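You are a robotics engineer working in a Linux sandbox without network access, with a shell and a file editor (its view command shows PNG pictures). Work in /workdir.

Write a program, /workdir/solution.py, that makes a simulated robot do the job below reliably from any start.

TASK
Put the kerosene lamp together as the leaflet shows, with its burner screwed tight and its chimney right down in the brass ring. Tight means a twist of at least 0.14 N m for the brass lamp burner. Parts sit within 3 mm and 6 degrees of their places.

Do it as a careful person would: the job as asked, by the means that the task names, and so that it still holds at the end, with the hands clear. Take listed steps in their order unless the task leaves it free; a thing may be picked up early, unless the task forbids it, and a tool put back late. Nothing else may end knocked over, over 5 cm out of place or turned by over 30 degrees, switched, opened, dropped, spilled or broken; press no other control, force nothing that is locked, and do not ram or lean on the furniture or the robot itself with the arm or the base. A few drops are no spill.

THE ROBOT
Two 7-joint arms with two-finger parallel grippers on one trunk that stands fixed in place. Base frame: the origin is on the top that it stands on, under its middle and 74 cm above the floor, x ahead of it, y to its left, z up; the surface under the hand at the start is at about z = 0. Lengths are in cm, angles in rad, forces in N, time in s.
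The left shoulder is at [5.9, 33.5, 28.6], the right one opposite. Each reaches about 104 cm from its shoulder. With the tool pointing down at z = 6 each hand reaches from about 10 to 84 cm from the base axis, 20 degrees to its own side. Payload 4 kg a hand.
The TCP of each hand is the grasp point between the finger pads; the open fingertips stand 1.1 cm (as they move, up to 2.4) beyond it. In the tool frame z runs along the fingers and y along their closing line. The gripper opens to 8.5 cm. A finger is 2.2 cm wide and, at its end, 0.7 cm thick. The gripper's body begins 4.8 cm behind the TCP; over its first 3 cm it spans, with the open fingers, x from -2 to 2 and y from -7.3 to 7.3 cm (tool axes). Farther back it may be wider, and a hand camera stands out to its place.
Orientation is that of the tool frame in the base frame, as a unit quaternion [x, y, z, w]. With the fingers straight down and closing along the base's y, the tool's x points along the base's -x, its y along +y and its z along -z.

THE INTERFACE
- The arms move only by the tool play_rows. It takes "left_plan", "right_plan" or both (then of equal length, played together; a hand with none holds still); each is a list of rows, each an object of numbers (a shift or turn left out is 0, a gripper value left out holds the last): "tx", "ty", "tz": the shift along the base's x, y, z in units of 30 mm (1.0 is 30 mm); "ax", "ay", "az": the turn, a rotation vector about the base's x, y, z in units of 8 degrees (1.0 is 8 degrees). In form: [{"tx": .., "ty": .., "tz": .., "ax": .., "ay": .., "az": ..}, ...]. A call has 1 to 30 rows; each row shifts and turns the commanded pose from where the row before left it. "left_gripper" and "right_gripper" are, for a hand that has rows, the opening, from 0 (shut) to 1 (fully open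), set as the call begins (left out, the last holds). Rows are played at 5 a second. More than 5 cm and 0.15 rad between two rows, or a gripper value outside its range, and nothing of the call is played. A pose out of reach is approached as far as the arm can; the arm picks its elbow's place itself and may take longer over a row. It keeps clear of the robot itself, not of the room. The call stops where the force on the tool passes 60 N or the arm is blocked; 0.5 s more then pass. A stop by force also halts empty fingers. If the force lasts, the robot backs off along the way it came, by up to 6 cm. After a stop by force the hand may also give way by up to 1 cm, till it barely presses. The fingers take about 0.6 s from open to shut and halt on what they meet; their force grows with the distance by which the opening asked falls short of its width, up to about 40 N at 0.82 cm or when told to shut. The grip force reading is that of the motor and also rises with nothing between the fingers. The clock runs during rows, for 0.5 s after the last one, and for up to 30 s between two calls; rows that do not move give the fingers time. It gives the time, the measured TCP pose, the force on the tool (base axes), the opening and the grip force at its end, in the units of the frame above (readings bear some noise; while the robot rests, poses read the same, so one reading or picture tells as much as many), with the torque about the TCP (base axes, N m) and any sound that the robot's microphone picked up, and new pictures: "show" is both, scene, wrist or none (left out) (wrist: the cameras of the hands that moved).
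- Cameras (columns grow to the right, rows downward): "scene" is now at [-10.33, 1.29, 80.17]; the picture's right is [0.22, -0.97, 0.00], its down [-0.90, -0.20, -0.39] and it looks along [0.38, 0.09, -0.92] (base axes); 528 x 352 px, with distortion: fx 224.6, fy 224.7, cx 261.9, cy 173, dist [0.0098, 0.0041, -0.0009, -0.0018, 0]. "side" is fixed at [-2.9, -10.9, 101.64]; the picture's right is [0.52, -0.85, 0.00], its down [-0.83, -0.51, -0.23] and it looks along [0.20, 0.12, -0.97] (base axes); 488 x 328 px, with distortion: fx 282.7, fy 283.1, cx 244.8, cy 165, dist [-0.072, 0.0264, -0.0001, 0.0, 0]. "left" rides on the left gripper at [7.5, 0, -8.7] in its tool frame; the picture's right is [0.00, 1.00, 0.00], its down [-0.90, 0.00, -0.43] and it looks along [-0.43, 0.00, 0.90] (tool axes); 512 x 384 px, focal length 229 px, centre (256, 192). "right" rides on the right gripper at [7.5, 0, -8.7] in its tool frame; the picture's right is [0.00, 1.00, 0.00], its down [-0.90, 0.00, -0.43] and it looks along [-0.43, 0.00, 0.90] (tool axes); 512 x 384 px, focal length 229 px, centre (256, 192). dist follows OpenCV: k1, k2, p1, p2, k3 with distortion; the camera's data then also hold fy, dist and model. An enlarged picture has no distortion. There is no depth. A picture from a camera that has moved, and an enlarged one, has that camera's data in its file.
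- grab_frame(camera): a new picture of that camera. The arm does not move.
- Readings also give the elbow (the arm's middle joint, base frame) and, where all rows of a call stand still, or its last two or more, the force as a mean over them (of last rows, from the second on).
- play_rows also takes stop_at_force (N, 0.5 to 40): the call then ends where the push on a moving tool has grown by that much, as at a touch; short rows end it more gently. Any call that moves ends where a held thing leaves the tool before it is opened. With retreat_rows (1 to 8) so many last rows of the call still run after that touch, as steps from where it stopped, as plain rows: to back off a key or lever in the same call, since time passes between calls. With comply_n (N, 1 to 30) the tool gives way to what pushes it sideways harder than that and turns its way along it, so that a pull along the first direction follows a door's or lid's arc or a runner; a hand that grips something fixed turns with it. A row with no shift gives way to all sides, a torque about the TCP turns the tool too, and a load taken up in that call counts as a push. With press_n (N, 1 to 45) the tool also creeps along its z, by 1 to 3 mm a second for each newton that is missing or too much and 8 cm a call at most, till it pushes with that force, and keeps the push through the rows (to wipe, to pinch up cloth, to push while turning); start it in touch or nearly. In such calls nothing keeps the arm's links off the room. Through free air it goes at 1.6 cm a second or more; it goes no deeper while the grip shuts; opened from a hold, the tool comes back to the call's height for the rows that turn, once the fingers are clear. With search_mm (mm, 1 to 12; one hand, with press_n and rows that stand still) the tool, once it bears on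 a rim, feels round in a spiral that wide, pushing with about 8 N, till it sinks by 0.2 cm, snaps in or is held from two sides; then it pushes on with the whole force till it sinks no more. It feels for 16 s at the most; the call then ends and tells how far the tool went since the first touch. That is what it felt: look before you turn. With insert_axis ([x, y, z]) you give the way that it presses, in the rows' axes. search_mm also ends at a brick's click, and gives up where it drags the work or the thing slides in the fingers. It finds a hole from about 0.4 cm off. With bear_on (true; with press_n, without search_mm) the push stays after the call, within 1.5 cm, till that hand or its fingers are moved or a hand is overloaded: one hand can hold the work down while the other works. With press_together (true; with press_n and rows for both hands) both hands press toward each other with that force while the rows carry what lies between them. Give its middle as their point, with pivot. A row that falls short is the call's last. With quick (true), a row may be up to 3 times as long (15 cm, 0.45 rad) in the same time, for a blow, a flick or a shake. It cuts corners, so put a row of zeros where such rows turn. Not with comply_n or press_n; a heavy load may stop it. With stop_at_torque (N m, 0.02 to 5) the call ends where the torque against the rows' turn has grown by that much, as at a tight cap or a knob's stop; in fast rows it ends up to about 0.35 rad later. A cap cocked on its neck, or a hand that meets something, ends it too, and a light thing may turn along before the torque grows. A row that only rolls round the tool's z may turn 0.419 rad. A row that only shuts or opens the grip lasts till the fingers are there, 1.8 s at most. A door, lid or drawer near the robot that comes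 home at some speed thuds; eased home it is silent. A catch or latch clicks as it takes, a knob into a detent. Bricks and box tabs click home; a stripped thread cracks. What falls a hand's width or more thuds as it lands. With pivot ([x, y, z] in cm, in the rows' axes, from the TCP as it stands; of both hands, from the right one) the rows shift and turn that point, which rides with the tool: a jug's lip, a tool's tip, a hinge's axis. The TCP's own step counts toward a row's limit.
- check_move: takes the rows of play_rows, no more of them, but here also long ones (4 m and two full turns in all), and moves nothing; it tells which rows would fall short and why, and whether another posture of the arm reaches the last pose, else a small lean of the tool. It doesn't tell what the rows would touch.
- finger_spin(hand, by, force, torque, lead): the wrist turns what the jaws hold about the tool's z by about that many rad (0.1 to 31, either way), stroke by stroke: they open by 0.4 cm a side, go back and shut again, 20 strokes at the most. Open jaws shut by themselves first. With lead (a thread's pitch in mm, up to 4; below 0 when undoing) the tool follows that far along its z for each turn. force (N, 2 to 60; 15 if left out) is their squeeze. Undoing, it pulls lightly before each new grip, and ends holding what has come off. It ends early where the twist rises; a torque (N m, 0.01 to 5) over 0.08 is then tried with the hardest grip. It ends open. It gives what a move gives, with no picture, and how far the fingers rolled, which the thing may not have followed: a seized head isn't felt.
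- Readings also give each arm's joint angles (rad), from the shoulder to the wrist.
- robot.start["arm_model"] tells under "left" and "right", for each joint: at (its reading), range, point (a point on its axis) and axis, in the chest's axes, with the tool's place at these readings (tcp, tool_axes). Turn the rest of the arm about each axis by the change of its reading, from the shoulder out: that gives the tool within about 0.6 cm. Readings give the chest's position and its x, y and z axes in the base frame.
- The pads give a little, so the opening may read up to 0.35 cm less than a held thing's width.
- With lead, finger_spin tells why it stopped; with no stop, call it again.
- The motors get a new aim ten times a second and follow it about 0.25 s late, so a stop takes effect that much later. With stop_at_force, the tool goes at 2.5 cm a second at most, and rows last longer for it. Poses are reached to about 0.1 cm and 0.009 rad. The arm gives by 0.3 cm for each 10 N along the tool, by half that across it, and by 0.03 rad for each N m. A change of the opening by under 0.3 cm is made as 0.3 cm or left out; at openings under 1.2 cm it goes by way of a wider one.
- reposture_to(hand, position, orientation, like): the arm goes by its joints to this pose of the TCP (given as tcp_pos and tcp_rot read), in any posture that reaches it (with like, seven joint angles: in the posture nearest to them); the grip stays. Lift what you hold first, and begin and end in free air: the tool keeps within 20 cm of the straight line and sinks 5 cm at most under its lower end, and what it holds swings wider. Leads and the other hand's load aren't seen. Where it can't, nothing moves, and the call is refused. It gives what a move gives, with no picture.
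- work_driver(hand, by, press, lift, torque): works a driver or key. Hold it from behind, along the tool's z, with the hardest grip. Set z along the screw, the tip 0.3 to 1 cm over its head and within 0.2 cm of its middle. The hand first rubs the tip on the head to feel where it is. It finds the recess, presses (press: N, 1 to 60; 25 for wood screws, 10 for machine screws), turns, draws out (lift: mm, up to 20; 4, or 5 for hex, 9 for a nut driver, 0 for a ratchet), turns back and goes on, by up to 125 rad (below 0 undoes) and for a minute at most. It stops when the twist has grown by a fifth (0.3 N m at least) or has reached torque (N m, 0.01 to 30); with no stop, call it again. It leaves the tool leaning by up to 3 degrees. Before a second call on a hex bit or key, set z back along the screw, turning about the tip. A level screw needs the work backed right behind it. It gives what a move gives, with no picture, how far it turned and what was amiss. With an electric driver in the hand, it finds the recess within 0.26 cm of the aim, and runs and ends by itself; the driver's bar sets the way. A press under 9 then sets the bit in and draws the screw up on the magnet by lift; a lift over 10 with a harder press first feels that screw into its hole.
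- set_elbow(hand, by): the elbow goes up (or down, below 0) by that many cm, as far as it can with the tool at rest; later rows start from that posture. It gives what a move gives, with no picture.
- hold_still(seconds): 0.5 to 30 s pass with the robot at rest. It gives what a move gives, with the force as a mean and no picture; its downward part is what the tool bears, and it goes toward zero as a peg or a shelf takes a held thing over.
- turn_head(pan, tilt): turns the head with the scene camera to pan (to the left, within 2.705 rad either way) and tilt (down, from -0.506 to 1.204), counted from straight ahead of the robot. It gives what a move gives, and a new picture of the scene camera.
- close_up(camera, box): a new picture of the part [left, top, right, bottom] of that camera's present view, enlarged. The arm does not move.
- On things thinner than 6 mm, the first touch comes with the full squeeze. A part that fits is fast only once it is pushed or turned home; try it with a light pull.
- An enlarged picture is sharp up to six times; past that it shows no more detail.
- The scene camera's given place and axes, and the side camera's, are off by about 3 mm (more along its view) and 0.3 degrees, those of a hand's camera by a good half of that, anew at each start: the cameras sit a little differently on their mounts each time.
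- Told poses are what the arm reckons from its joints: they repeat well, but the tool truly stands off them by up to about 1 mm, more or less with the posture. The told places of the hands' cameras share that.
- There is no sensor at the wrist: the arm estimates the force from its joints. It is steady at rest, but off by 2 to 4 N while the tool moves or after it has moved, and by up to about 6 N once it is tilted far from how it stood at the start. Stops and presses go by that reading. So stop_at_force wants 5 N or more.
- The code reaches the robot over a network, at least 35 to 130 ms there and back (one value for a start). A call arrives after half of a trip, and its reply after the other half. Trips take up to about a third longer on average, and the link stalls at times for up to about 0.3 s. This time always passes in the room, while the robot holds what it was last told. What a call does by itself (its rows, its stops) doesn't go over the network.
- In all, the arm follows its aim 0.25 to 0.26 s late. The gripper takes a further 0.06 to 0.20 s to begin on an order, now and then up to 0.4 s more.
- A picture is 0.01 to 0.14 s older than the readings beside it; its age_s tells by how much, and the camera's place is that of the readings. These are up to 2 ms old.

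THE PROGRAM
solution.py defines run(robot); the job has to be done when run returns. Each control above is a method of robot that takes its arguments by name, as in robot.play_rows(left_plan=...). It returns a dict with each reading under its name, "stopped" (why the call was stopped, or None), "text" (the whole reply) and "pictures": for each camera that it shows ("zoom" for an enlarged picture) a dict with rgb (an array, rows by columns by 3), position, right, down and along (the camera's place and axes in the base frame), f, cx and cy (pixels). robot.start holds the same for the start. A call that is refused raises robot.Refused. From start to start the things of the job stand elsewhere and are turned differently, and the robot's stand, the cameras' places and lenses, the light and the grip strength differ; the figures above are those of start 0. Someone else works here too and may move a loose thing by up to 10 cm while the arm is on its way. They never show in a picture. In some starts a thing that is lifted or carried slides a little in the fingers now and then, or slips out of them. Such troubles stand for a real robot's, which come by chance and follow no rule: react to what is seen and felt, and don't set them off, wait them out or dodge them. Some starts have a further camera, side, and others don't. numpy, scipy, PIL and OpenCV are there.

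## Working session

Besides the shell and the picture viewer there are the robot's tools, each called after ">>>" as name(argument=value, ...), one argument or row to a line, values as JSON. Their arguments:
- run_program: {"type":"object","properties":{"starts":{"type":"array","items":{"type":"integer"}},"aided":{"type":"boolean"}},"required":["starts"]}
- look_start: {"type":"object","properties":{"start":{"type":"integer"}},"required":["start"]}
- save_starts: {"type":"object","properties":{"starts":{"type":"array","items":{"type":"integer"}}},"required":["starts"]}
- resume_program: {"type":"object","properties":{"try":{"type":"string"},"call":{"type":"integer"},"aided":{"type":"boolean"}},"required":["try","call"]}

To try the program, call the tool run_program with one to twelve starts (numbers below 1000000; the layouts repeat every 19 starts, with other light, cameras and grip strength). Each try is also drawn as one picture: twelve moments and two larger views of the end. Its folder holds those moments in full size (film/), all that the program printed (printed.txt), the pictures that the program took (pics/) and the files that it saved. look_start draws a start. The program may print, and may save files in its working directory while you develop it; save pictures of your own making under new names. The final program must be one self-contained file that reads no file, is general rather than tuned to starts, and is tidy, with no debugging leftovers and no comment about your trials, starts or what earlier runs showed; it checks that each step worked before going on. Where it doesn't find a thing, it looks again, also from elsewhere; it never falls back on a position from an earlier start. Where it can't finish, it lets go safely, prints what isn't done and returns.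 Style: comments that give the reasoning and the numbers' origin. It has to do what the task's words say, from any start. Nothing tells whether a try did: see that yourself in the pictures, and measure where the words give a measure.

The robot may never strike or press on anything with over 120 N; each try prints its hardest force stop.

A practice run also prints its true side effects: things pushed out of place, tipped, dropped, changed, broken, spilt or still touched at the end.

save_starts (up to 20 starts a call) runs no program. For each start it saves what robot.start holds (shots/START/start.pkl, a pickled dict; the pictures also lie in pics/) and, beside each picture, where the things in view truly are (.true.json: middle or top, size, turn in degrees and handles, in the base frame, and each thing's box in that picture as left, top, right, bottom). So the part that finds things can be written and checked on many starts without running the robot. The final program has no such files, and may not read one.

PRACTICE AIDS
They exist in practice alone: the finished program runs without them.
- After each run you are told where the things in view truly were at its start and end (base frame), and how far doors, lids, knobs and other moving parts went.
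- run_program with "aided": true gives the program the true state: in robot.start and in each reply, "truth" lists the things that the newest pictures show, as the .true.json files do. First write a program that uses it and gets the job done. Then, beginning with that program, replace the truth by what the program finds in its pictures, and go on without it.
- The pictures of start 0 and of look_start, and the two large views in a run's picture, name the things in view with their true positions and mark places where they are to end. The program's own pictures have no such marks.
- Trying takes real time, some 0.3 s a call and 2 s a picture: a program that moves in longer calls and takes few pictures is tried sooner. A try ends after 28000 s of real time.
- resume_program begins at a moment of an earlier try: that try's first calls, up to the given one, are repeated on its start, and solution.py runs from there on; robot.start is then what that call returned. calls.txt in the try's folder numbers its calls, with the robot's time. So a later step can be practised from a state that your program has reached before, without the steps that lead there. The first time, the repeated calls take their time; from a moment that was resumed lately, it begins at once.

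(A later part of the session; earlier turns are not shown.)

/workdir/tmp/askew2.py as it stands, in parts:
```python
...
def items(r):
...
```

>>> run_program(
  starts=[64,65,66,67,68,69,70,71,72,73,74,75],
)

```text
start 64: the program ran to its end; ended at 354 s after 192 calls; force stops 0; side effects: none; picture: runs/032_start64/film.png
truly, at the start (base frame, cm): green lamp base middle [27.9, 24.8, 4.1], turned 50.0 degrees; lamp wick middle [36.1, 40.2, 4.4], turned -97.0 degrees; brass chimney ring middle [7.2, -14.2, 1.0], turned 77.0 degrees; steel flame dome middle [18.6, 12.1, 1.6], turned 126.0 degrees; glass lamp chimney middle [28.7, -23.9, 7.0], turned 118.0 degrees; brass lamp burner middle [36.8, 46.1, 4.4], turned -97.0 degrees; leaflet middle [51.4, 10.2, 13.3], turned -102.0 degrees; wooden parts holder middle [36.5, 43.2, 1.5], turned -97.0 degrees
truly, at the end (base frame, cm): green lamp base middle [27.7, 24.7, 4.1], turned 45.0 degrees; lamp wick middle [28.9, 25.9, 9.6], turned -95.0 degrees; brass chimney ring middle [28.9, 25.8, 10.4], turned 3.0 degrees; steel flame dome middle [28.9, 25.8, 11.3], turned 129.0 degrees; glass lamp chimney middle [28.9, 25.8, 16.7], turned 118.0 degrees; brass lamp burner middle [28.9, 25.9, 9.6], turned -102.0 degrees; wooden parts holder middle [36.5, 43.2, 1.5], turned -97.0 degrees
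The lamp is put together, and its burner is tight.

start 65: the program ran to its end; ended at 365 s after 209 calls; force stops 0; side effects: none; picture: runs/032_start65/film.png
truly, at the start (base frame, cm): green lamp base middle [15.8, -11.8, 4.1], turned 136.0 degrees; lamp wick middle [9.8, 10.1, 4.4], turned -102.0 degrees; brass chimney ring middle [34.0, -26.2, 1.0], turned 148.0 degrees; steel flame dome middle [35.9, 2.1, 1.6], turned 156.0 degrees; glass lamp chimney middle [34.0, -43.9, 7.0], turned 31.0 degrees; brass lamp burner middle [11.0, 16.0, 4.4], turned -102.0 degrees; leaflet middle [53.1, -14.6, 13.3], turned -95.0 degrees
truly, at the end (base frame, cm): green lamp base middle [15.7, -11.7, 4.1], turned 136.0 degrees; lamp wick middle [14.5, -10.5, 9.6], turned -105.0 degrees; brass chimney ring middle [14.5, -10.5, 10.4], turned 148.0 degrees; steel flame dome middle [14.5, -10.5, 11.3], turned 138.0 degrees; glass lamp chimney middle [14.5, -10.5, 16.7], turned 31.0 degrees; brass lamp burner middle [14.5, -10.5, 9.6], turned -138.0 degrees; leaflet middle [53.1, -14.6, 13.3], turned -95.0 degrees
dome: the left hand stopped on its way: stopped in row 7 (left hand): the held thing left the tool; the commanded pose is now the measured one
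The lamp is put together, and its burner is tight.

start 66: the program ran to its end; ended at 359 s after 208 calls; force stops 0; side effects: none; picture: runs/032_start66/film.png
truly, at the start (base frame, cm): green lamp base middle [21.5, -12.0, 4.1], turned -62.0 degrees; lamp wick middle [28.8, 25.5, 4.4], turned -70.0 degrees; brass chimney ring middle [21.7, -27.3, 1.0], turned -38.0 degrees; steel flame dome middle [24.7, 5.9, 1.6], turned -154.0 degrees; glass lamp chimney middle [22.4, -44.6, 7.0], turned 148.0 degrees; brass lamp burner middle [26.8, 31.1, 4.4], turned -70.0 degrees; leaflet middle [44.5, -13.4, 13.3], turned -92.0 degrees
truly, at the end (base frame, cm): green lamp base middle [22.4, -12.1, 4.1], turned -86.0 degrees; lamp wick middle [22.6, -13.8, 9.6], turned -54.0 degrees; brass chimney ring middle [22.5, -13.9, 10.4], turned -38.0 degrees; steel flame dome middle [22.5, -13.9, 11.3], turned -165.0 degrees; glass lamp chimney middle [22.5, -13.8, 16.7], turned 148.0 degrees; brass lamp burner middle [22.6, -13.8, 9.6], turned -33.0 degrees; leaflet middle [44.5, -13.4, 13.3], turned -92.0 degrees; wooden parts holder middle [27.9, 28.3, 1.5], turned -70.0 degrees
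The lamp is put together, and its burner is tight.

start 67: the program ran to its end; ended at 392 s after 232 calls; force stops 0; side effects: none; picture: runs/032_start67/film.png
truly, at the start (base frame, cm): green lamp base middle [16.7, -19.5, 4.1], turned 2.0 degrees; lamp wick middle [7.5, 12.2, 4.4], turned -93.0 degrees; brass chimney ring middle [26.9, -5.7, 1.0], turned 146.0 degrees; steel flame dome middle [11.8, -5.8, 1.6], turned -114.0 degrees; glass lamp chimney middle [32.0, -33.5, 7.0], turned -179.0 degrees; brass lamp burner middle [7.8, 18.2, 4.4], turned -93.0 degrees; leaflet middle [47.5, -0.9, 13.3], turned -80.0 degrees
truly, at the end (base frame, cm): green lamp base middle [16.9, -19.5, 4.1], turned -8.0 degrees; lamp wick middle [18.6, -19.7, 9.6], turned -105.0 degrees; brass chimney ring middle [18.6, -19.7, 10.4], turned 72.0 degrees; steel flame dome middle [18.6, -19.7, 11.3], turned -112.0 degrees; glass lamp chimney middle [18.7, -19.7, 16.7], turned 151.0 degrees; brass lamp burner middle [18.6, -19.7, 9.6], turned 52.0 degrees
The lamp is put together, and its burner is tight.

start 68: the program ran to its end; ended at 554 s after 325 calls; force stops 0; side effects: none; picture: runs/032_start68/film.png
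truly, at the start (base frame, cm): green lamp base middle [24.8, 12.1, 4.1], turned -180.0 degrees; lamp wick middle [27.1, 49.0, 4.4], turned -94.0 degrees; brass chimney ring middle [10.5, 7.8, 1.0], turned -119.0 degrees; steel flame dome middle [36.0, 64.7, 1.6], turned -57.0 degrees; glass lamp chimney middle [21.7, -8.6, 7.0], turned 26.0 degrees; brass lamp burner middle [27.5, 55.0, 4.4], turned -94.0 degrees; wooden parts holder middle [27.3, 52.0, 1.5], turned -94.0 degrees; leaflet middle [49.3, 30.8, 13.3], turned -89.0 degrees
truly, at the end (base frame, cm): green lamp base middle [24.8, 12.1, 4.1], turned 163.0 degrees; lamp wick middle [23.2, 12.6, 9.6], turned -96.0 degrees; brass chimney ring middle [23.3, 12.6, 10.4], turned -119.0 degrees; steel flame dome middle [23.2, 12.6, 11.3], turned -63.0 degrees; glass lamp chimney middle [23.3, 12.6, 16.7], turned 52.0 degrees; brass lamp burner middle [23.2, 12.6, 9.6], turned -135.0 degrees; leaflet middle [49.3, 30.8, 13.3], turned -89.0 degrees
chimney: the right hand stopped on its way: stopped in row 7 (right hand): the held thing left the tool; the commanded pose is now the measured one
chimney: the chimney lies 1.5 cm and 1.5 rad off how it seemed
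chimney: the chimney lies 4.9 cm and 1.9 rad off how it seemed
chimney: the left hand stopped on its way: stopped in row 5 (left hand): the held thing left the tool; the commanded pose is now the measured one
chimney: the right hand stopped on its way: stopped in row 5 (right hand): the held thing left the tool; the commanded pose is now the measured one
The lamp is put together, and its burner is tight.

start 69: the program ran to its end; ended at 367 s after 206 calls; force stops 0; side effects: none; picture: runs/032_start69/film.png
truly, at the start (base frame, cm): green lamp base middle [16.6, 8.7, 4.1], turned 22.0 degrees; lamp wick middle [18.9, 35.2, 4.4], turned -125.0 degrees; brass chimney ring middle [20.4, -5.7, 1.0], turned 39.0 degrees; steel flame dome middle [30.8, 38.9, 1.6], turned -116.0 degrees; glass lamp chimney middle [15.4, -19.0, 7.0], turned 21.0 degrees; brass lamp burner middle [22.3, 40.2, 4.4], turned -125.0 degrees; leaflet middle [50.5, 9.3, 13.3], turned -82.0 degrees
truly, at the end (base frame, cm): green lamp base middle [16.4, 8.8, 4.1], turned 19.0 degrees; lamp wick middle [18.0, 9.3, 9.6], turned -127.0 degrees; brass chimney ring middle [18.0, 9.3, 10.4], turned 99.0 degrees; steel flame dome middle [18.0, 9.4, 11.3], turned -136.0 degrees; glass lamp chimney middle [18.0, 9.3, 16.7], turned 18.0 degrees; brass lamp burner middle [18.0, 9.4, 9.6], turned -143.0 degrees; leaflet middle [50.5, 9.3, 13.3], turned -82.0 degrees
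dome: the jaws stand at 0.0 cm, not at the part's width
The lamp is put together, and its burner is tight.

start 70: the program ran to its end; ended at 345 s after 193 calls; force stops 0; side effects: none; picture: runs/032_start70/film.png
truly, at the start (base frame, cm): green lamp base middle [21.9, -0.8, 4.1], turned 10.0 degrees; lamp wick middle [25.1, 22.6, 4.4], turned -123.0 degrees; brass chimney ring middle [9.2, -22.9, 1.0], turned -25.0 degrees; steel flame dome middle [35.8, 2.9, 1.6], turned 113.0 degrees; glass lamp chimney middle [25.1, -29.5, 7.0], turned 11.0 degrees; brass lamp burner middle [28.3, 27.6, 4.4], turned -123.0 degrees; leaflet middle [53.8, 6.1, 13.3], turned -80.0 degrees
truly, at the end (base frame, cm): green lamp base middle [21.7, -1.1, 4.1], turned 7.0 degrees; lamp wick middle [23.4, -0.9, 9.6], turned -119.0 degrees; brass chimney ring middle [23.4, -0.9, 10.4], turned -21.0 degrees; steel flame dome middle [23.4, -1.0, 11.3], turned 124.0 degrees; glass lamp chimney middle [23.4, -0.9, 16.7], turned 11.0 degrees; brass lamp burner middle [23.3, -0.9, 9.6], turned -125.0 degrees; wooden parts holder middle [26.7, 25.1, 1.5], turned -123.0 degrees
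The lamp is put together, and its burner is tight.

start 71: the program ran to its end; ended at 342 s after 205 calls; force stops 0; side effects: none; picture: runs/032_start71/film.png
truly, at the start (base frame, cm): green lamp base middle [19.8, 21.7, 4.1], turned 80.0 degrees; lamp wick middle [27.8, 40.7, 4.4], turned -105.0 degrees; brass chimney ring middle [23.5, -5.9, 1.0], turned 179.0 degrees; steel flame dome middle [29.9, 7.6, 1.6], turned -67.0 degrees; glass lamp chimney middle [12.9, -19.1, 7.0], turned 117.0 degrees; brass lamp burner middle [29.4, 46.5, 4.4], turned -105.0 degrees; leaflet middle [50.6, -1.4, 13.3], turned -76.0 degrees; wooden parts holder middle [28.6, 43.6, 1.5], turned -105.0 degrees
truly, at the end (base frame, cm): green lamp base middle [19.3, 21.8, 4.1], turned 82.0 degrees; lamp wick middle [19.6, 23.4, 9.6], turned -150.0 degrees; brass chimney ring middle [19.6, 23.5, 10.4], turned -151.0 degrees; steel flame dome middle [19.6, 23.5, 11.3], turned -40.0 degrees; glass lamp chimney middle [19.6, 23.6, 16.7], turned 177.0 degrees; brass lamp burner middle [19.6, 23.5, 9.6], turned 169.0 degrees; wooden parts holder middle [28.6, 43.7, 1.5], turned -105.0 degrees
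The lamp is put together, and its burner is tight.

start 72: the program ran to its end; ended at 338 s after 198 calls; force stops 0; side effects: none; picture: runs/032_start72/film.png
truly, at the start (base frame, cm): green lamp base middle [21.0, -12.1, 4.1], turned -145.0 degrees; lamp wick middle [23.4, 19.8, 4.4], turned -79.0 degrees; brass chimney ring middle [22.5, -25.2, 1.0], turned 157.0 degrees; steel flame dome middle [23.8, 10.8, 1.6], turned 95.0 degrees; glass lamp chimney middle [35.5, -23.8, 7.0], turned -81.0 degrees; brass lamp burner middle [22.2, 25.7, 4.4], turned -79.0 degrees; leaflet middle [51.1, 6.5, 13.3], turned -100.0 degrees
truly, at the end (base frame, cm): green lamp base middle [21.0, -12.1, 4.1], turned -146.0 degrees; lamp wick middle [19.5, -13.1, 9.6], turned -90.0 degrees; brass chimney ring middle [19.5, -13.2, 10.4], turned 161.0 degrees; steel flame dome middle [19.6, -13.1, 11.3], turned 96.0 degrees; glass lamp chimney middle [19.6, -13.2, 16.7], turned -84.0 degrees; brass lamp burner middle [19.5, -13.1, 9.6], turned -32.0 degrees; wooden parts holder middle [22.9, 22.8, 1.5], turned -79.0 degrees
The lamp is put together, and its burner is tight.

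start 73: the program ran to its end; ended at 337 s after 191 calls; force stops 0; side effects: none; picture: runs/032_start73/film.png
truly, at the start (base frame, cm): green lamp base middle [18.3, 7.9, 4.1], turned 141.0 degrees; lamp wick middle [18.6, 27.3, 4.4], turned -80.0 degrees; brass chimney ring middle [24.5, -24.8, 1.0], turned 107.0 degrees; steel flame dome middle [28.7, -16.3, 1.6], turned 75.0 degrees; glass lamp chimney middle [20.5, -39.8, 7.0], turned 59.0 degrees; brass lamp burner middle [17.5, 33.2, 4.4], turned -80.0 degrees; leaflet middle [52.4, -6.7, 13.3], turned -95.0 degrees
truly, at the end (base frame, cm): green lamp base middle [18.3, 8.3, 4.1], turned 136.0 degrees; lamp wick middle [17.1, 9.4, 9.6], turned -82.0 degrees; brass chimney ring middle [17.0, 9.4, 10.4], turned 107.0 degrees; steel flame dome middle [17.0, 9.4, 11.3], turned 134.0 degrees; glass lamp chimney middle [17.0, 9.5, 16.7], turned 59.0 degrees; brass lamp burner middle [17.1, 9.4, 9.6], turned -96.0 degrees; leaflet middle [52.4, -6.7, 13.3], turned -95.0 degrees; wooden parts holder middle [18.0, 30.2, 1.5], turned -80.0 degrees
The lamp is put together, and its burner is tight.

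start 74: the program ran to its end; ended at 317 s after 189 calls; force stops 0; side effects: none; picture: runs/032_start74/film.png
truly, at the start (base frame, cm): green lamp base middle [39.6, -24.9, 4.1], turned -28.0 degrees; lamp wick middle [9.9, -12.3, 4.4], turned -7.0 degrees; brass chimney ring middle [24.4, -34.2, 1.0], turned 22.0 degrees; steel flame dome middle [24.8, -17.2, 1.6], turned -39.0 degrees; glass lamp chimney middle [34.4, -50.5, 7.0], turned -119.0 degrees; brass lamp burner middle [4.0, -11.6, 4.4], turned -7.0 degrees; leaflet middle [49.6, -2.8, 13.3], turned -54.0 degrees
truly, at the end (base frame, cm): green lamp base middle [40.0, -25.0, 4.1], turned -36.0 degrees; lamp wick middle [41.4, -26.0, 9.6], turned 21.0 degrees; brass chimney ring middle [41.4, -26.1, 10.4], turned 22.0 degrees; steel flame dome middle [41.4, -26.0, 11.3], turned -37.0 degrees; glass lamp chimney middle [41.4, -26.1, 16.7], turned -119.0 degrees; brass lamp burner middle [41.4, -26.0, 9.6], turned -15.0 degrees
The lamp is put together, and its burner is tight.

start 75: the program ran to its end; ended at 337 s after 190 calls; force stops 0; side effects: none; picture: runs/032_start75/film.png
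truly, at the start (base frame, cm): green lamp base middle [25.5, 14.0, 4.1], turned -99.0 degrees; lamp wick middle [12.7, 15.5, 4.4], turned -93.0 degrees; brass chimney ring middle [21.9, 1.2, 1.0], turned -2.0 degrees; steel flame dome middle [30.8, -10.2, 1.6], turned -153.0 degrees; glass lamp chimney middle [30.4, -27.3, 7.0], turned 155.0 degrees; brass lamp burner middle [13.0, 21.5, 4.4], turned -93.0 degrees; leaflet middle [51.4, -3.4, 13.3], turned -98.0 degrees; wooden parts holder middle [12.9, 18.5, 1.5], turned -93.0 degrees
truly, at the end (base frame, cm): green lamp base middle [25.8, 14.2, 4.1], turned -107.0 degrees; lamp wick middle [25.3, 12.6, 9.6], turned -90.0 degrees; brass chimney ring middle [25.3, 12.5, 10.4], turned -3.0 degrees; steel flame dome middle [25.3, 12.6, 11.3], turned -148.0 degrees; glass lamp chimney middle [25.3, 12.5, 16.7], turned 155.0 degrees; brass lamp burner middle [25.3, 12.6, 9.6], turned -101.0 degrees
The lamp is put together, and its burner is tight.
```

```bash
cd /workdir; python3 - <<'E'
import numpy as np
# base x,y,yaw ; wick, ring, dome, chimney, burner (x,y) as printed at the end of batch 032
R={64:(27.7,24.7,45,28.9,25.9,28.9,25.8,28.9,25.8,28.9,25.8,28.9,25.9),65:(15.7,-11.7,136,*(14.5,-10.5)*5),
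66:(22.4,-12.1,-86,22.6,-13.8,22.5,-13.9,22.5,-13.9,22.5,-13.8,22.6,-13.8),67:(16.9,-19.5,-8,18.6,-19.7,18.6,-19.7,18.6,-19.7,18.7,-19.7,18.6,-19.7),
68:(24.8,12.1,163,23.2,12.6,23.3,12.6,23.2,12.6,23.3,12.6,23.2,12.6),69:(16.4,8.8,19,18,9.3,18,9.3,18,9.4,18,9.3,18,9.4),
70:(21.7,-1.1,7,23.4,-.9,23.4,-.9,23.4,-1,23.4,-.9,23.3,-.9),71:(19.3,21.8,82,19.6,23.4,19.6,23.5,19.6,23.5,19.6,23.6,19.6,23.5),
72:(21,-12.1,-146,19.5,-13.1,19.5,-13.2,19.6,-13.1,19.6,-13.2,19.5,-13.1),73:(18.3,8.3,136,17.1,9.4,17,9.4,17,9.4,17,9.5,17.1,9.4),
74:(40,-25,-36,41.4,-26,41.4,-26.1,41.4,-26,41.4,-26.1,41.4,-26),75:(25.8,14.2,-107,25.3,12.6,25.3,12.5,25.3,12.6,25.3,12.5,25.3,12.6)}
for k,v in R.items():
    a=np.array(v[:2])+1.7*np.array([np.cos(np.radians(v[2])),np.sin(np.radians(v[2]))])
    print(k,'worst off axis %.1f mm'%(10*np.linalg.norm(np.reshape(v[3:],(5,2))-a,axis=1).max()))
E
ls runs/032_start68 runs/032_start68/film; cat runs/032_start68/calls.txt | grep -v close_up | sed -n '150,215p' | cut -c1-170
```

```text
64 worst off axis 1.0 mm
65 worst off axis 0.3 mm
66 worst off axis 1.1 mm
67 worst off axis 1.2 mm
68 worst off axis 1.3 mm
69 worst off axis 0.5 mm
70 worst off axis 1.1 mm
71 worst off axis 1.3 mm
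72 worst off axis 1.7 mm
73 worst off axis 1.1 mm
74 worst off axis 1.0 mm
75 worst off axis 0.7 mm
runs/032_start68:
calls.txt
film
film.png
pics
printed.txt
solution.py

runs/032_start68/film:
00_0s.png
01_27s.png
02_53s.png
03_82s.png
04_111s.png
05_139s.png
06_184s.png
07_232s.png
08_294s.png
09_368s.png
10_464s.png
11_554s.png
235 373.4 s play_rows
237 375.2 s play_rows
238 378.8 s play_rows
240 380.6 s play_rows
241 383.4 s play_rows
242 385.1 s play_rows
243 386.5 s play_rows
244 387.9 s play_rows
245 389.4 s play_rows
246 394.2 s play_rows
247 395.2 s play_rows
256 404.4 s play_rows
258 406.2 s play_rows
259 409.3 s play_rows
261 411.1 s play_rows
262 414.1 s play_rows
263 415.7 s play_rows
264 417.7 s play_rows
266 422.3 s play_rows
268 424.9 s play_rows
269 427.2 s play_rows
270 428.3 s play_rows
271 430.1 s play_rows
272 435.7 s play_rows
274 441.9 s play_rows
276 443.6 s play_rows
277 447.0 s play_rows
279 448.8 s play_rows
280 452.6 s play_rows
281 454.2 s play_rows
282 455.5 s play_rows
283 456.7 s play_rows
284 458.4 s play_rows
285 463.8 s play_rows
286 464.8 s play_rows
288 471.4 s play_rows
290 473.3 s play_rows
291 476.2 s play_rows
293 478.2 s play_rows
294 482.1 s play_rows
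295 483.8 s play_rows
296 485.7 s play_rows
298 492.8 s play_rows
299 501.3 s play_rows
300 504.0 s play_rows
302 506.1 s play_rows
303 508.2 s play_rows
304 509.3 s play_rows
305 510.5 s play_rows
306 516.5 s play_rows
308 518.2 s play_rows
309 519.9 s play_rows
311 521.7 s play_rows
312 523.9 s play_rows
313 525.5 s play_rows
314 527.5 s play_rows
315 533.6 s play_rows
318 535.7 s play_rows
319 541.3 s play_rows
320 542.5 s play_rows
321 543.6 s play_rows
323 547.6 s play_rows
324 553.3 s reposture_to
325 554.2 s play_rows
```

View /workdir/runs/032_start68/film.png

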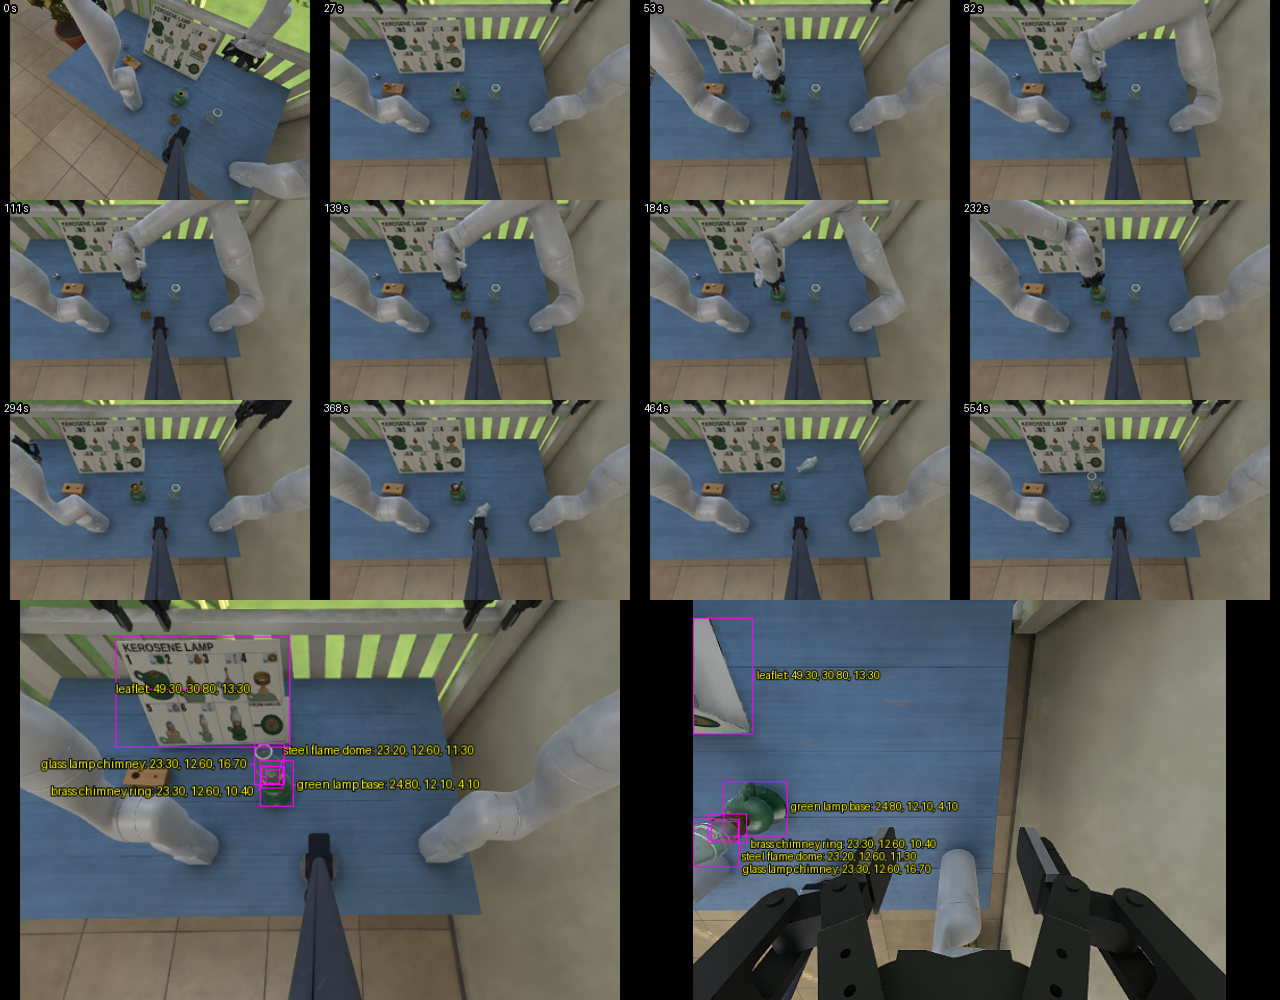

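View /workdir/runs/032_start69/film.png

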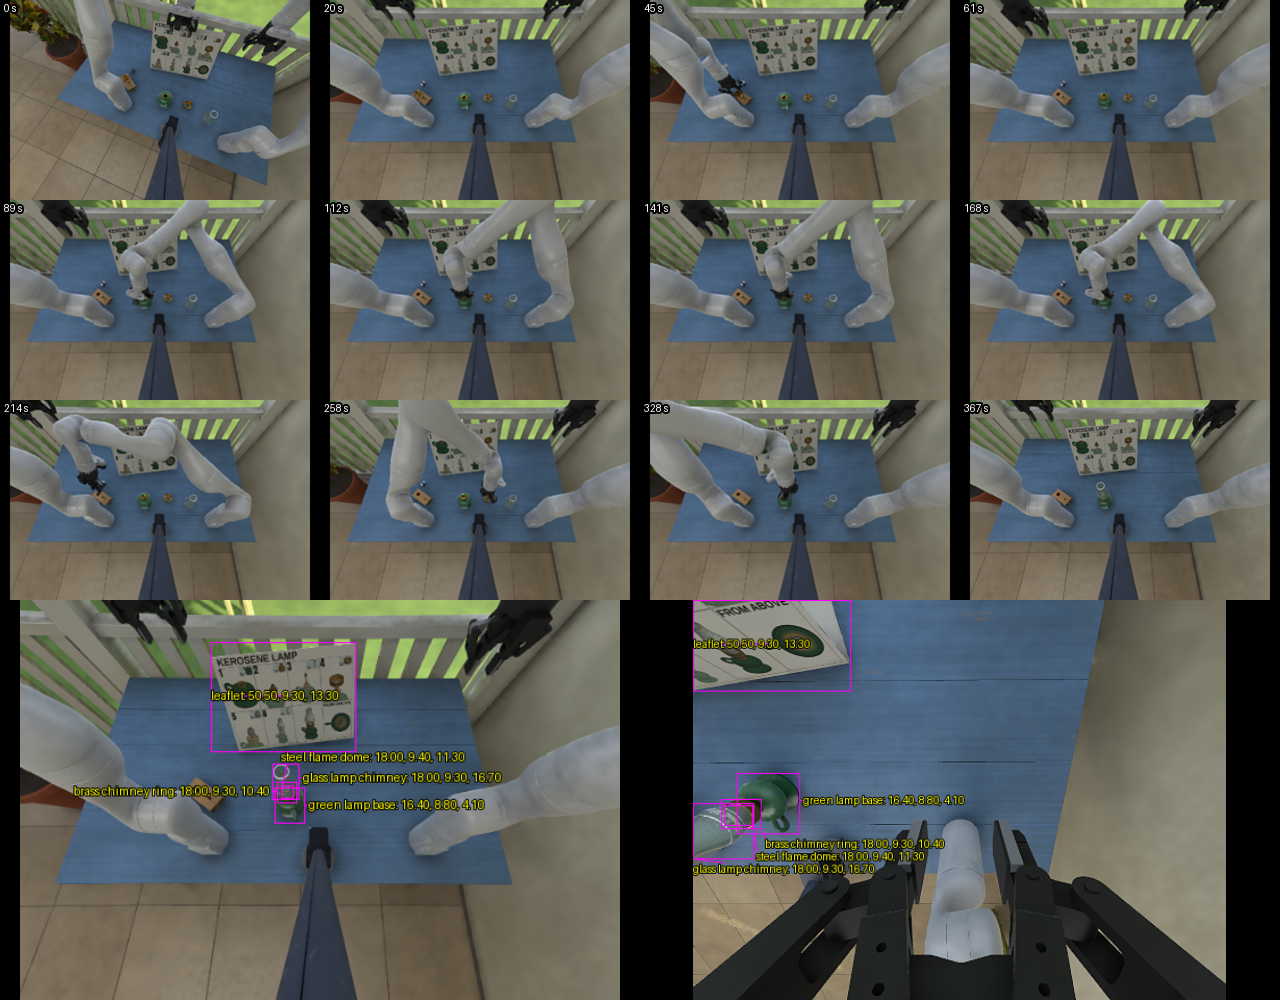

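>>> run_program(
  starts=[76,77,78,79,80,81,82,1003,2517,40961,77777,654321],
)

```text
start 76: the program ran to its end; ended at 365 s after 216 calls; force stops 0; side effects: none; picture: runs/033_start76/film.png
truly, at the start (base frame, cm): green lamp base middle [21.5, 14.2, 4.1], turned -50.0 degrees; lamp wick middle [21.9, 30.0, 4.4], turned -98.0 degrees; brass chimney ring middle [18.8, -3.0, 1.0], turned -40.0 degrees; steel flame dome middle [0.7, 24.2, 1.6], turned -175.0 degrees; glass lamp chimney middle [16.2, -22.8, 7.0], turned 48.0 degrees; brass lamp burner middle [22.7, 36.0, 4.4], turned -98.0 degrees; leaflet middle [48.2, 8.0, 13.3], turned -86.0 degrees; wooden parts holder middle [22.3, 33.0, 1.5], turned -98.0 degrees
truly, at the end (base frame, cm): green lamp base middle [21.6, 14.4, 4.1], turned -49.0 degrees; lamp wick middle [22.8, 13.1, 9.6], turned -102.0 degrees; brass chimney ring middle [22.8, 13.1, 10.4], turned -120.0 degrees; steel flame dome middle [22.7, 13.1, 11.3], turned 112.0 degrees; glass lamp chimney middle [22.8, 13.0, 16.7], turned 48.0 degrees; brass lamp burner middle [22.7, 13.1, 9.6], turned -111.0 degrees; leaflet middle [48.2, 8.0, 13.3], turned -86.0 degrees; wooden parts holder middle [22.3, 33.0, 1.5], turned -98.0 degrees
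ring: the ring isn't where it was
dome: the right hand stopped on its way: out of reach
The lamp is put together, and its burner is tight.

start 77: the program ran to its end; ended at 378 s after 212 calls; force stops 0; side effects: none; picture: runs/033_start77/film.png
truly, at the start (base frame, cm): green lamp base middle [21.0, 1.5, 4.1], turned 149.0 degrees; lamp wick middle [18.0, 21.5, 4.4], turned -96.0 degrees; brass chimney ring middle [30.5, -23.7, 1.0], turned 39.0 degrees; steel flame dome middle [25.0, -10.0, 1.6], turned 116.0 degrees; glass lamp chimney middle [23.3, -43.9, 7.0], turned 11.0 degrees; brass lamp burner middle [18.6, 27.5, 4.4], turned -96.0 degrees; leaflet middle [44.6, 6.5, 13.3], turned -94.0 degrees
truly, at the end (base frame, cm): green lamp base middle [20.8, 1.2, 4.1], turned 136.0 degrees; lamp wick middle [19.6, 2.3, 9.6], turned -99.0 degrees; brass chimney ring middle [19.6, 2.3, 10.4], turned 39.0 degrees; steel flame dome middle [19.6, 2.4, 11.3], turned 114.0 degrees; glass lamp chimney middle [19.6, 2.4, 16.7], turned 19.0 degrees; brass lamp burner middle [19.6, 2.3, 9.6], turned -113.0 degrees
chimney: the right hand stopped on its way: stopped in row 4 (right hand): the held thing left the tool; the commanded pose is now the measured one
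The lamp is put together, and its burner is tight.

start 78: the program ran to its end; ended at 329 s after 186 calls; force stops 0; side effects: none; picture: runs/033_start78/film.png
truly, at the start (base frame, cm): green lamp base middle [17.3, 14.7, 4.1], turned 147.0 degrees; lamp wick middle [29.3, 35.0, 4.4], turned -70.0 degrees; brass chimney ring middle [19.2, 0.5, 1.0], turned 30.0 degrees; steel flame dome middle [36.2, 51.3, 1.6], turned -122.0 degrees; glass lamp chimney middle [25.8, -23.3, 7.0], turned -174.0 degrees; brass lamp burner middle [27.3, 40.6, 4.4], turned -70.0 degrees; leaflet middle [45.2, 14.4, 13.3], turned -91.0 degrees; wooden parts holder middle [28.3, 37.8, 1.5], turned -70.0 degrees
truly, at the end (base frame, cm): green lamp base middle [17.2, 14.9, 4.1], turned 147.0 degrees; lamp wick middle [15.7, 15.8, 9.6], turned -151.0 degrees; brass chimney ring middle [15.8, 15.8, 10.4], turned 75.0 degrees; steel flame dome middle [15.8, 15.7, 11.3], turned 163.0 degrees; glass lamp chimney middle [15.9, 15.7, 16.7], turned -176.0 degrees; brass lamp burner middle [15.8, 15.8, 9.6], turned 176.0 degrees; leaflet middle [45.2, 14.4, 13.3], turned -91.0 degrees; wooden parts holder middle [28.3, 37.8, 1.5], turned -71.0 degrees
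The lamp is put together, and its burner is tight.

start 79: the program ran to its end; ended at 344 s after 200 calls; force stops 0; side effects: none; picture: runs/033_start79/film.png
truly, at the start (base frame, cm): green lamp base middle [20.8, -1.9, 4.1], turned 7.0 degrees; lamp wick middle [17.3, 22.3, 4.4], turned -90.0 degrees; brass chimney ring middle [41.1, -14.3, 1.0], turned 57.0 degrees; steel flame dome middle [8.5, -2.8, 1.6], turned 65.0 degrees; glass lamp chimney middle [17.9, -18.4, 7.0], turned 70.0 degrees; brass lamp burner middle [17.3, 28.3, 4.4], turned -90.0 degrees; leaflet middle [41.3, 14.7, 13.3], turned -95.0 degrees
truly, at the end (base frame, cm): green lamp base middle [20.8, -1.5, 4.1], turned -3.0 degrees; lamp wick middle [22.6, -1.5, 9.6], turned -90.0 degrees; brass chimney ring middle [22.5, -1.6, 10.4], turned 56.0 degrees; steel flame dome middle [22.5, -1.6, 11.3], turned 75.0 degrees; glass lamp chimney middle [22.5, -1.6, 16.7], turned 70.0 degrees; brass lamp burner middle [22.5, -1.6, 9.6], turned -100.0 degrees; leaflet middle [41.3, 14.7, 13.3], turned -95.0 degrees
The lamp is put together, and its burner is tight.

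start 80: the program ran to its end; ended at 335 s after 199 calls; force stops 0; side effects: none; picture: runs/033_start80/film.png
truly, at the start (base frame, cm): green lamp base middle [22.1, 9.8, 4.1], turned 38.0 degrees; lamp wick middle [21.5, 28.6, 4.4], turned -119.0 degrees; brass chimney ring middle [19.7, -11.8, 1.0], turned 111.0 degrees; steel flame dome middle [38.1, 28.4, 1.6], turned 124.0 degrees; glass lamp chimney middle [28.9, -25.4, 7.0], turned -49.0 degrees; brass lamp burner middle [24.4, 33.8, 4.4], turned -119.0 degrees; leaflet middle [53.6, 16.4, 13.3], turned -88.0 degrees; wooden parts holder middle [23.0, 31.2, 1.5], turned -119.0 degrees
truly, at the end (base frame, cm): green lamp base middle [21.9, 9.5, 4.1], turned 35.0 degrees; lamp wick middle [23.3, 10.5, 9.6], turned -118.0 degrees; brass chimney ring middle [23.3, 10.4, 10.4], turned 112.0 degrees; steel flame dome middle [23.3, 10.5, 11.3], turned 125.0 degrees; glass lamp chimney middle [23.4, 10.4, 16.7], turned -49.0 degrees; brass lamp burner middle [23.3, 10.5, 9.6], turned -122.0 degrees; wooden parts holder middle [23.0, 31.2, 1.5], turned -119.0 degrees; leaflet middle [53.6, 16.4, 13.3], turned -88.0 degrees
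ring: the ring isn't where it was
The lamp is put together, and its burner is tight.

start 81: the program ran to its end; ended at 345 s after 192 calls; force stops 0; side effects: none; picture: runs/033_start81/film.png
truly, at the start (base frame, cm): green lamp base middle [22.3, -10.5, 4.1], turned -68.0 degrees; lamp wick middle [22.2, 24.3, 4.4], turned -109.0 degrees; brass chimney ring middle [25.9, -28.5, 1.0], turned 25.0 degrees; steel flame dome middle [34.9, 2.9, 1.6], turned 154.0 degrees; glass lamp chimney middle [37.4, -30.6, 7.0], turned 106.0 degrees; brass lamp burner middle [24.2, 29.9, 4.4], turned -109.0 degrees; leaflet middle [50.8, -1.7, 13.3], turned -94.0 degrees
truly, at the end (base frame, cm): green lamp base middle [22.7, -10.4, 4.1], turned -76.0 degrees; lamp wick middle [23.1, -12.1, 9.6], turned -113.0 degrees; brass chimney ring middle [23.0, -12.1, 10.4], turned 40.0 degrees; steel flame dome middle [23.1, -12.1, 11.3], turned 149.0 degrees; glass lamp chimney middle [23.1, -12.1, 16.7], turned 105.0 degrees; brass lamp burner middle [23.1, -12.1, 9.6], turned -119.0 degrees; wooden parts holder middle [23.3, 27.1, 1.5], turned -110.0 degrees
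The lamp is put together, and its burner is tight.

start 82: the program ran to its end; ended at 351 s after 196 calls; force stops 0; side effects: none; picture: runs/033_start82/film.png
truly, at the start (base frame, cm): green lamp base middle [13.4, 12.4, 4.1], turned -111.0 degrees; lamp wick middle [26.5, 31.9, 4.4], turned -101.0 degrees; brass chimney ring middle [26.5, -10.4, 1.0], turned -73.0 degrees; steel flame dome middle [26.3, 21.9, 1.6], turned -173.0 degrees; glass lamp chimney middle [22.3, -28.1, 7.0], turned -144.0 degrees; brass lamp burner middle [27.7, 37.7, 4.4], turned -101.0 degrees; leaflet middle [47.3, 12.1, 13.3], turned -91.0 degrees; wooden parts holder middle [27.1, 34.8, 1.5], turned -101.0 degrees
truly, at the end (base frame, cm): green lamp base middle [13.4, 12.6, 4.1], turned -114.0 degrees; lamp wick middle [12.7, 11.1, 9.6], turned -100.0 degrees; brass chimney ring middle [12.7, 11.1, 10.4], turned -74.0 degrees; steel flame dome middle [12.7, 11.0, 11.3], turned -177.0 degrees; glass lamp chimney middle [12.7, 11.0, 16.7], turned -145.0 degrees; brass lamp burner middle [12.7, 11.0, 9.6], turned 150.0 degrees; leaflet middle [47.3, 12.1, 13.3], turned -91.0 degrees; wooden parts holder middle [27.1, 34.8, 1.5], turned -101.0 degrees
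The lamp is put together, and its burner is tight.

start 1003: the program ran to its end; ended at 340 s after 188 calls; force stops 0; side effects: none; picture: runs/033_start1003/film.png
truly, at the start (base frame, cm): green lamp base middle [20.9, -12.1, 4.1], turned -145.0 degrees; lamp wick middle [23.4, 19.8, 4.4], turned -79.0 degrees; brass chimney ring middle [22.5, -25.2, 1.0], turned 157.0 degrees; steel flame dome middle [23.8, 10.8, 1.6], turned 95.0 degrees; glass lamp chimney middle [35.5, -23.8, 7.0], turned -81.0 degrees; brass lamp burner middle [22.2, 25.7, 4.4], turned -79.0 degrees; leaflet middle [51.1, 6.5, 13.3], turned -100.0 degrees
truly, at the end (base frame, cm): green lamp base middle [21.0, -12.2, 4.1], turned -146.0 degrees; lamp wick middle [19.6, -13.2, 9.6], turned -80.0 degrees; brass chimney ring middle [19.7, -13.2, 10.4], turned 158.0 degrees; steel flame dome middle [19.6, -13.2, 11.3], turned 160.0 degrees; glass lamp chimney middle [19.7, -13.2, 16.7], turned -81.0 degrees; brass lamp burner middle [19.6, -13.2, 9.6], turned -13.0 degrees; leaflet middle [51.1, 6.5, 13.3], turned -100.0 degrees
The lamp is put together, and its burner is tight.

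start 2517: the program ran to its end; ended at 357 s after 202 calls; force stops 0; side effects: none; picture: runs/033_start2517/film.png
truly, at the start (base frame, cm): green lamp base middle [21.5, -12.0, 4.1], turned -62.0 degrees; lamp wick middle [28.8, 25.5, 4.4], turned -70.0 degrees; brass chimney ring middle [21.7, -27.3, 1.0], turned -38.0 degrees; steel flame dome middle [24.7, 5.9, 1.6], turned -154.0 degrees; glass lamp chimney middle [22.4, -44.6, 7.0], turned 148.0 degrees; brass lamp burner middle [26.8, 31.1, 4.4], turned -70.0 degrees; leaflet middle [44.5, -13.4, 13.3], turned -92.0 degrees
truly, at the end (base frame, cm): green lamp base middle [21.8, -12.1, 4.1], turned -69.0 degrees; lamp wick middle [22.4, -13.7, 9.6], turned -68.0 degrees; brass chimney ring middle [22.4, -13.7, 10.4], turned -38.0 degrees; steel flame dome middle [22.5, -13.7, 11.3], turned -155.0 degrees; glass lamp chimney middle [22.5, -13.7, 16.7], turned 148.0 degrees; brass lamp burner middle [22.5, -13.7, 9.6], turned -16.0 degrees; leaflet middle [44.5, -13.4, 13.3], turned -92.0 degrees; wooden parts holder middle [27.8, 28.3, 1.5], turned -70.0 degrees
The lamp is put together, and its burner is tight.

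start 40961: the program ran to its end; ended at 358 s after 197 calls; force stops 0; side effects: none; picture: runs/033_start40961/film.png
truly, at the start (base frame, cm): green lamp base middle [18.3, 7.9, 4.1], turned 141.0 degrees; lamp wick middle [18.6, 27.3, 4.4], turned -80.0 degrees; brass chimney ring middle [24.5, -24.8, 1.0], turned 107.0 degrees; steel flame dome middle [28.7, -16.3, 1.6], turned 75.0 degrees; glass lamp chimney middle [20.5, -39.8, 7.0], turned 59.0 degrees; brass lamp burner middle [17.5, 33.2, 4.4], turned -80.0 degrees; leaflet middle [52.4, -6.7, 13.3], turned -95.0 degrees
truly, at the end (base frame, cm): green lamp base middle [17.1, 7.7, 4.1], turned 126.0 degrees; lamp wick middle [16.1, 9.2, 9.6], turned -74.0 degrees; brass chimney ring middle [16.1, 9.1, 10.4], turned 108.0 degrees; steel flame dome middle [16.1, 9.1, 11.3], turned 149.0 degrees; glass lamp chimney middle [16.1, 9.1, 16.7], turned 58.0 degrees; brass lamp burner middle [16.1, 9.1, 9.6], turned -100.0 degrees; wooden parts holder middle [18.0, 30.3, 1.5], turned -80.0 degrees; leaflet middle [52.4, -6.7, 13.3], turned -95.0 degrees
The lamp is put together, and its burner is tight.

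start 77777: the program ran to its end; ended at 353 s after 229 calls; force stops 0; side effects: none; picture: runs/033_start77777/film.png
truly, at the start (base frame, cm): green lamp base middle [16.7, -19.5, 4.1], turned 2.0 degrees; lamp wick middle [7.5, 12.2, 4.4], turned -93.0 degrees; brass chimney ring middle [26.9, -5.7, 1.0], turned 146.0 degrees; steel flame dome middle [11.8, -5.8, 1.6], turned -114.0 degrees; glass lamp chimney middle [32.0, -33.5, 7.0], turned -179.0 degrees; brass lamp burner middle [7.8, 18.2, 4.4], turned -93.0 degrees; leaflet middle [47.5, -0.9, 13.3], turned -80.0 degrees
truly, at the end (base frame, cm): green lamp base middle [16.8, -19.3, 4.1], turned 2.0 degrees; lamp wick middle [18.5, -19.3, 9.6], turned -94.0 degrees; brass chimney ring middle [18.5, -19.3, 10.4], turned 137.0 degrees; steel flame dome middle [18.5, -19.3, 11.3], turned -113.0 degrees; glass lamp chimney middle [18.5, -19.3, 16.7], turned 151.0 degrees; brass lamp burner middle [18.5, -19.3, 9.6], turned -1.0 degrees
ring: the ring isn't where it was
The lamp is put together, and its burner is tight.

start 654321: the program ran to its end; ended at 331 s after 190 calls; force stops 0; side effects: none; picture: runs/033_start654321/film.png
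truly, at the start (base frame, cm): green lamp base middle [25.5, 14.0, 4.1], turned -99.0 degrees; lamp wick middle [12.7, 15.5, 4.4], turned -93.0 degrees; brass chimney ring middle [21.9, 1.2, 1.0], turned -2.0 degrees; steel flame dome middle [30.8, -10.2, 1.6], turned -153.0 degrees; glass lamp chimney middle [30.4, -27.3, 7.0], turned 155.0 degrees; brass lamp burner middle [13.0, 21.5, 4.4], turned -93.0 degrees; leaflet middle [51.4, -3.4, 13.3], turned -98.0 degrees; wooden parts holder middle [12.9, 18.5, 1.5], turned -93.0 degrees
truly, at the end (base frame, cm): green lamp base middle [25.6, 13.8, 4.1], turned -107.0 degrees; lamp wick middle [25.1, 12.2, 9.6], turned -90.0 degrees; brass chimney ring middle [25.1, 12.2, 10.4], turned -3.0 degrees; steel flame dome middle [25.1, 12.2, 11.3], turned -148.0 degrees; glass lamp chimney middle [25.1, 12.2, 16.7], turned 155.0 degrees; brass lamp burner middle [25.1, 12.2, 9.6], turned -102.0 degrees
The lamp is put together, and its burner is tight.
```

```bash
cd /workdir && md5sum solution.py && wc -l solution.py && ls runs | tail -30 && python -c "import ast;ast.parse(open('solution.py').read());print('ok')" && grep -nE "open\(|truth|pickle|imwrite|\.save\(" solution.py | head
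```

```text
cf379435724ef195d1c274ca2721ecd9  solution.py
1671 solution.py
031_start58
031_start59
031_start60
031_start61
031_start62
031_start63
032_start64
032_start65
032_start66
032_start67
032_start68
032_start69
032_start70
032_start71
032_start72
032_start73
032_start74
032_start75
033_start1003
033_start2517
033_start40961
033_start654321
033_start76
033_start77
033_start77777
033_start78
033_start79
033_start80
033_start81
033_start82
ok
```

```bash
cd /workdir && ls runs/033_start76 runs/033_start77 && for d in runs/033_*; do echo "== $d"; tail -n 6 $d/printed.txt; done
```

```text
runs/033_start76:
calls.txt
film
film.png
pics
printed.txt
solution.py

runs/033_start77:
calls.txt
film
film.png
pics
printed.txt
solution.py
== runs/033_start1003
The lamp is put together, and its burner is tight.
== runs/033_start2517
The lamp is put together, and its burner is tight.
== runs/033_start40961
The lamp is put together, and its burner is tight.
== runs/033_start654321
The lamp is put together, and its burner is tight.
== runs/033_start76
ring: the ring isn't where it was
dome: the right hand stopped on its way: out of reach
The lamp is put together, and its burner is tight.
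== runs/033_start77
chimney: the right hand stopped on its way: stopped in row 4 (right hand): the held thing left the tool; the commanded pose is now the measured one
The lamp is put together, and its burner is tight.
== runs/033_start77777
ring: the ring isn't where it was
The lamp is put together, and its burner is tight.
== runs/033_start78
The lamp is put together, and its burner is tight.
== runs/033_start79
The lamp is put together, and its burner is tight.
== runs/033_start80
ring: the ring isn't where it was
The lamp is put together, and its burner is tight.
== runs/033_start81
The lamp is put together, and its burner is tight.
== runs/033_start82
The lamp is put together, and its burner is tight.
```

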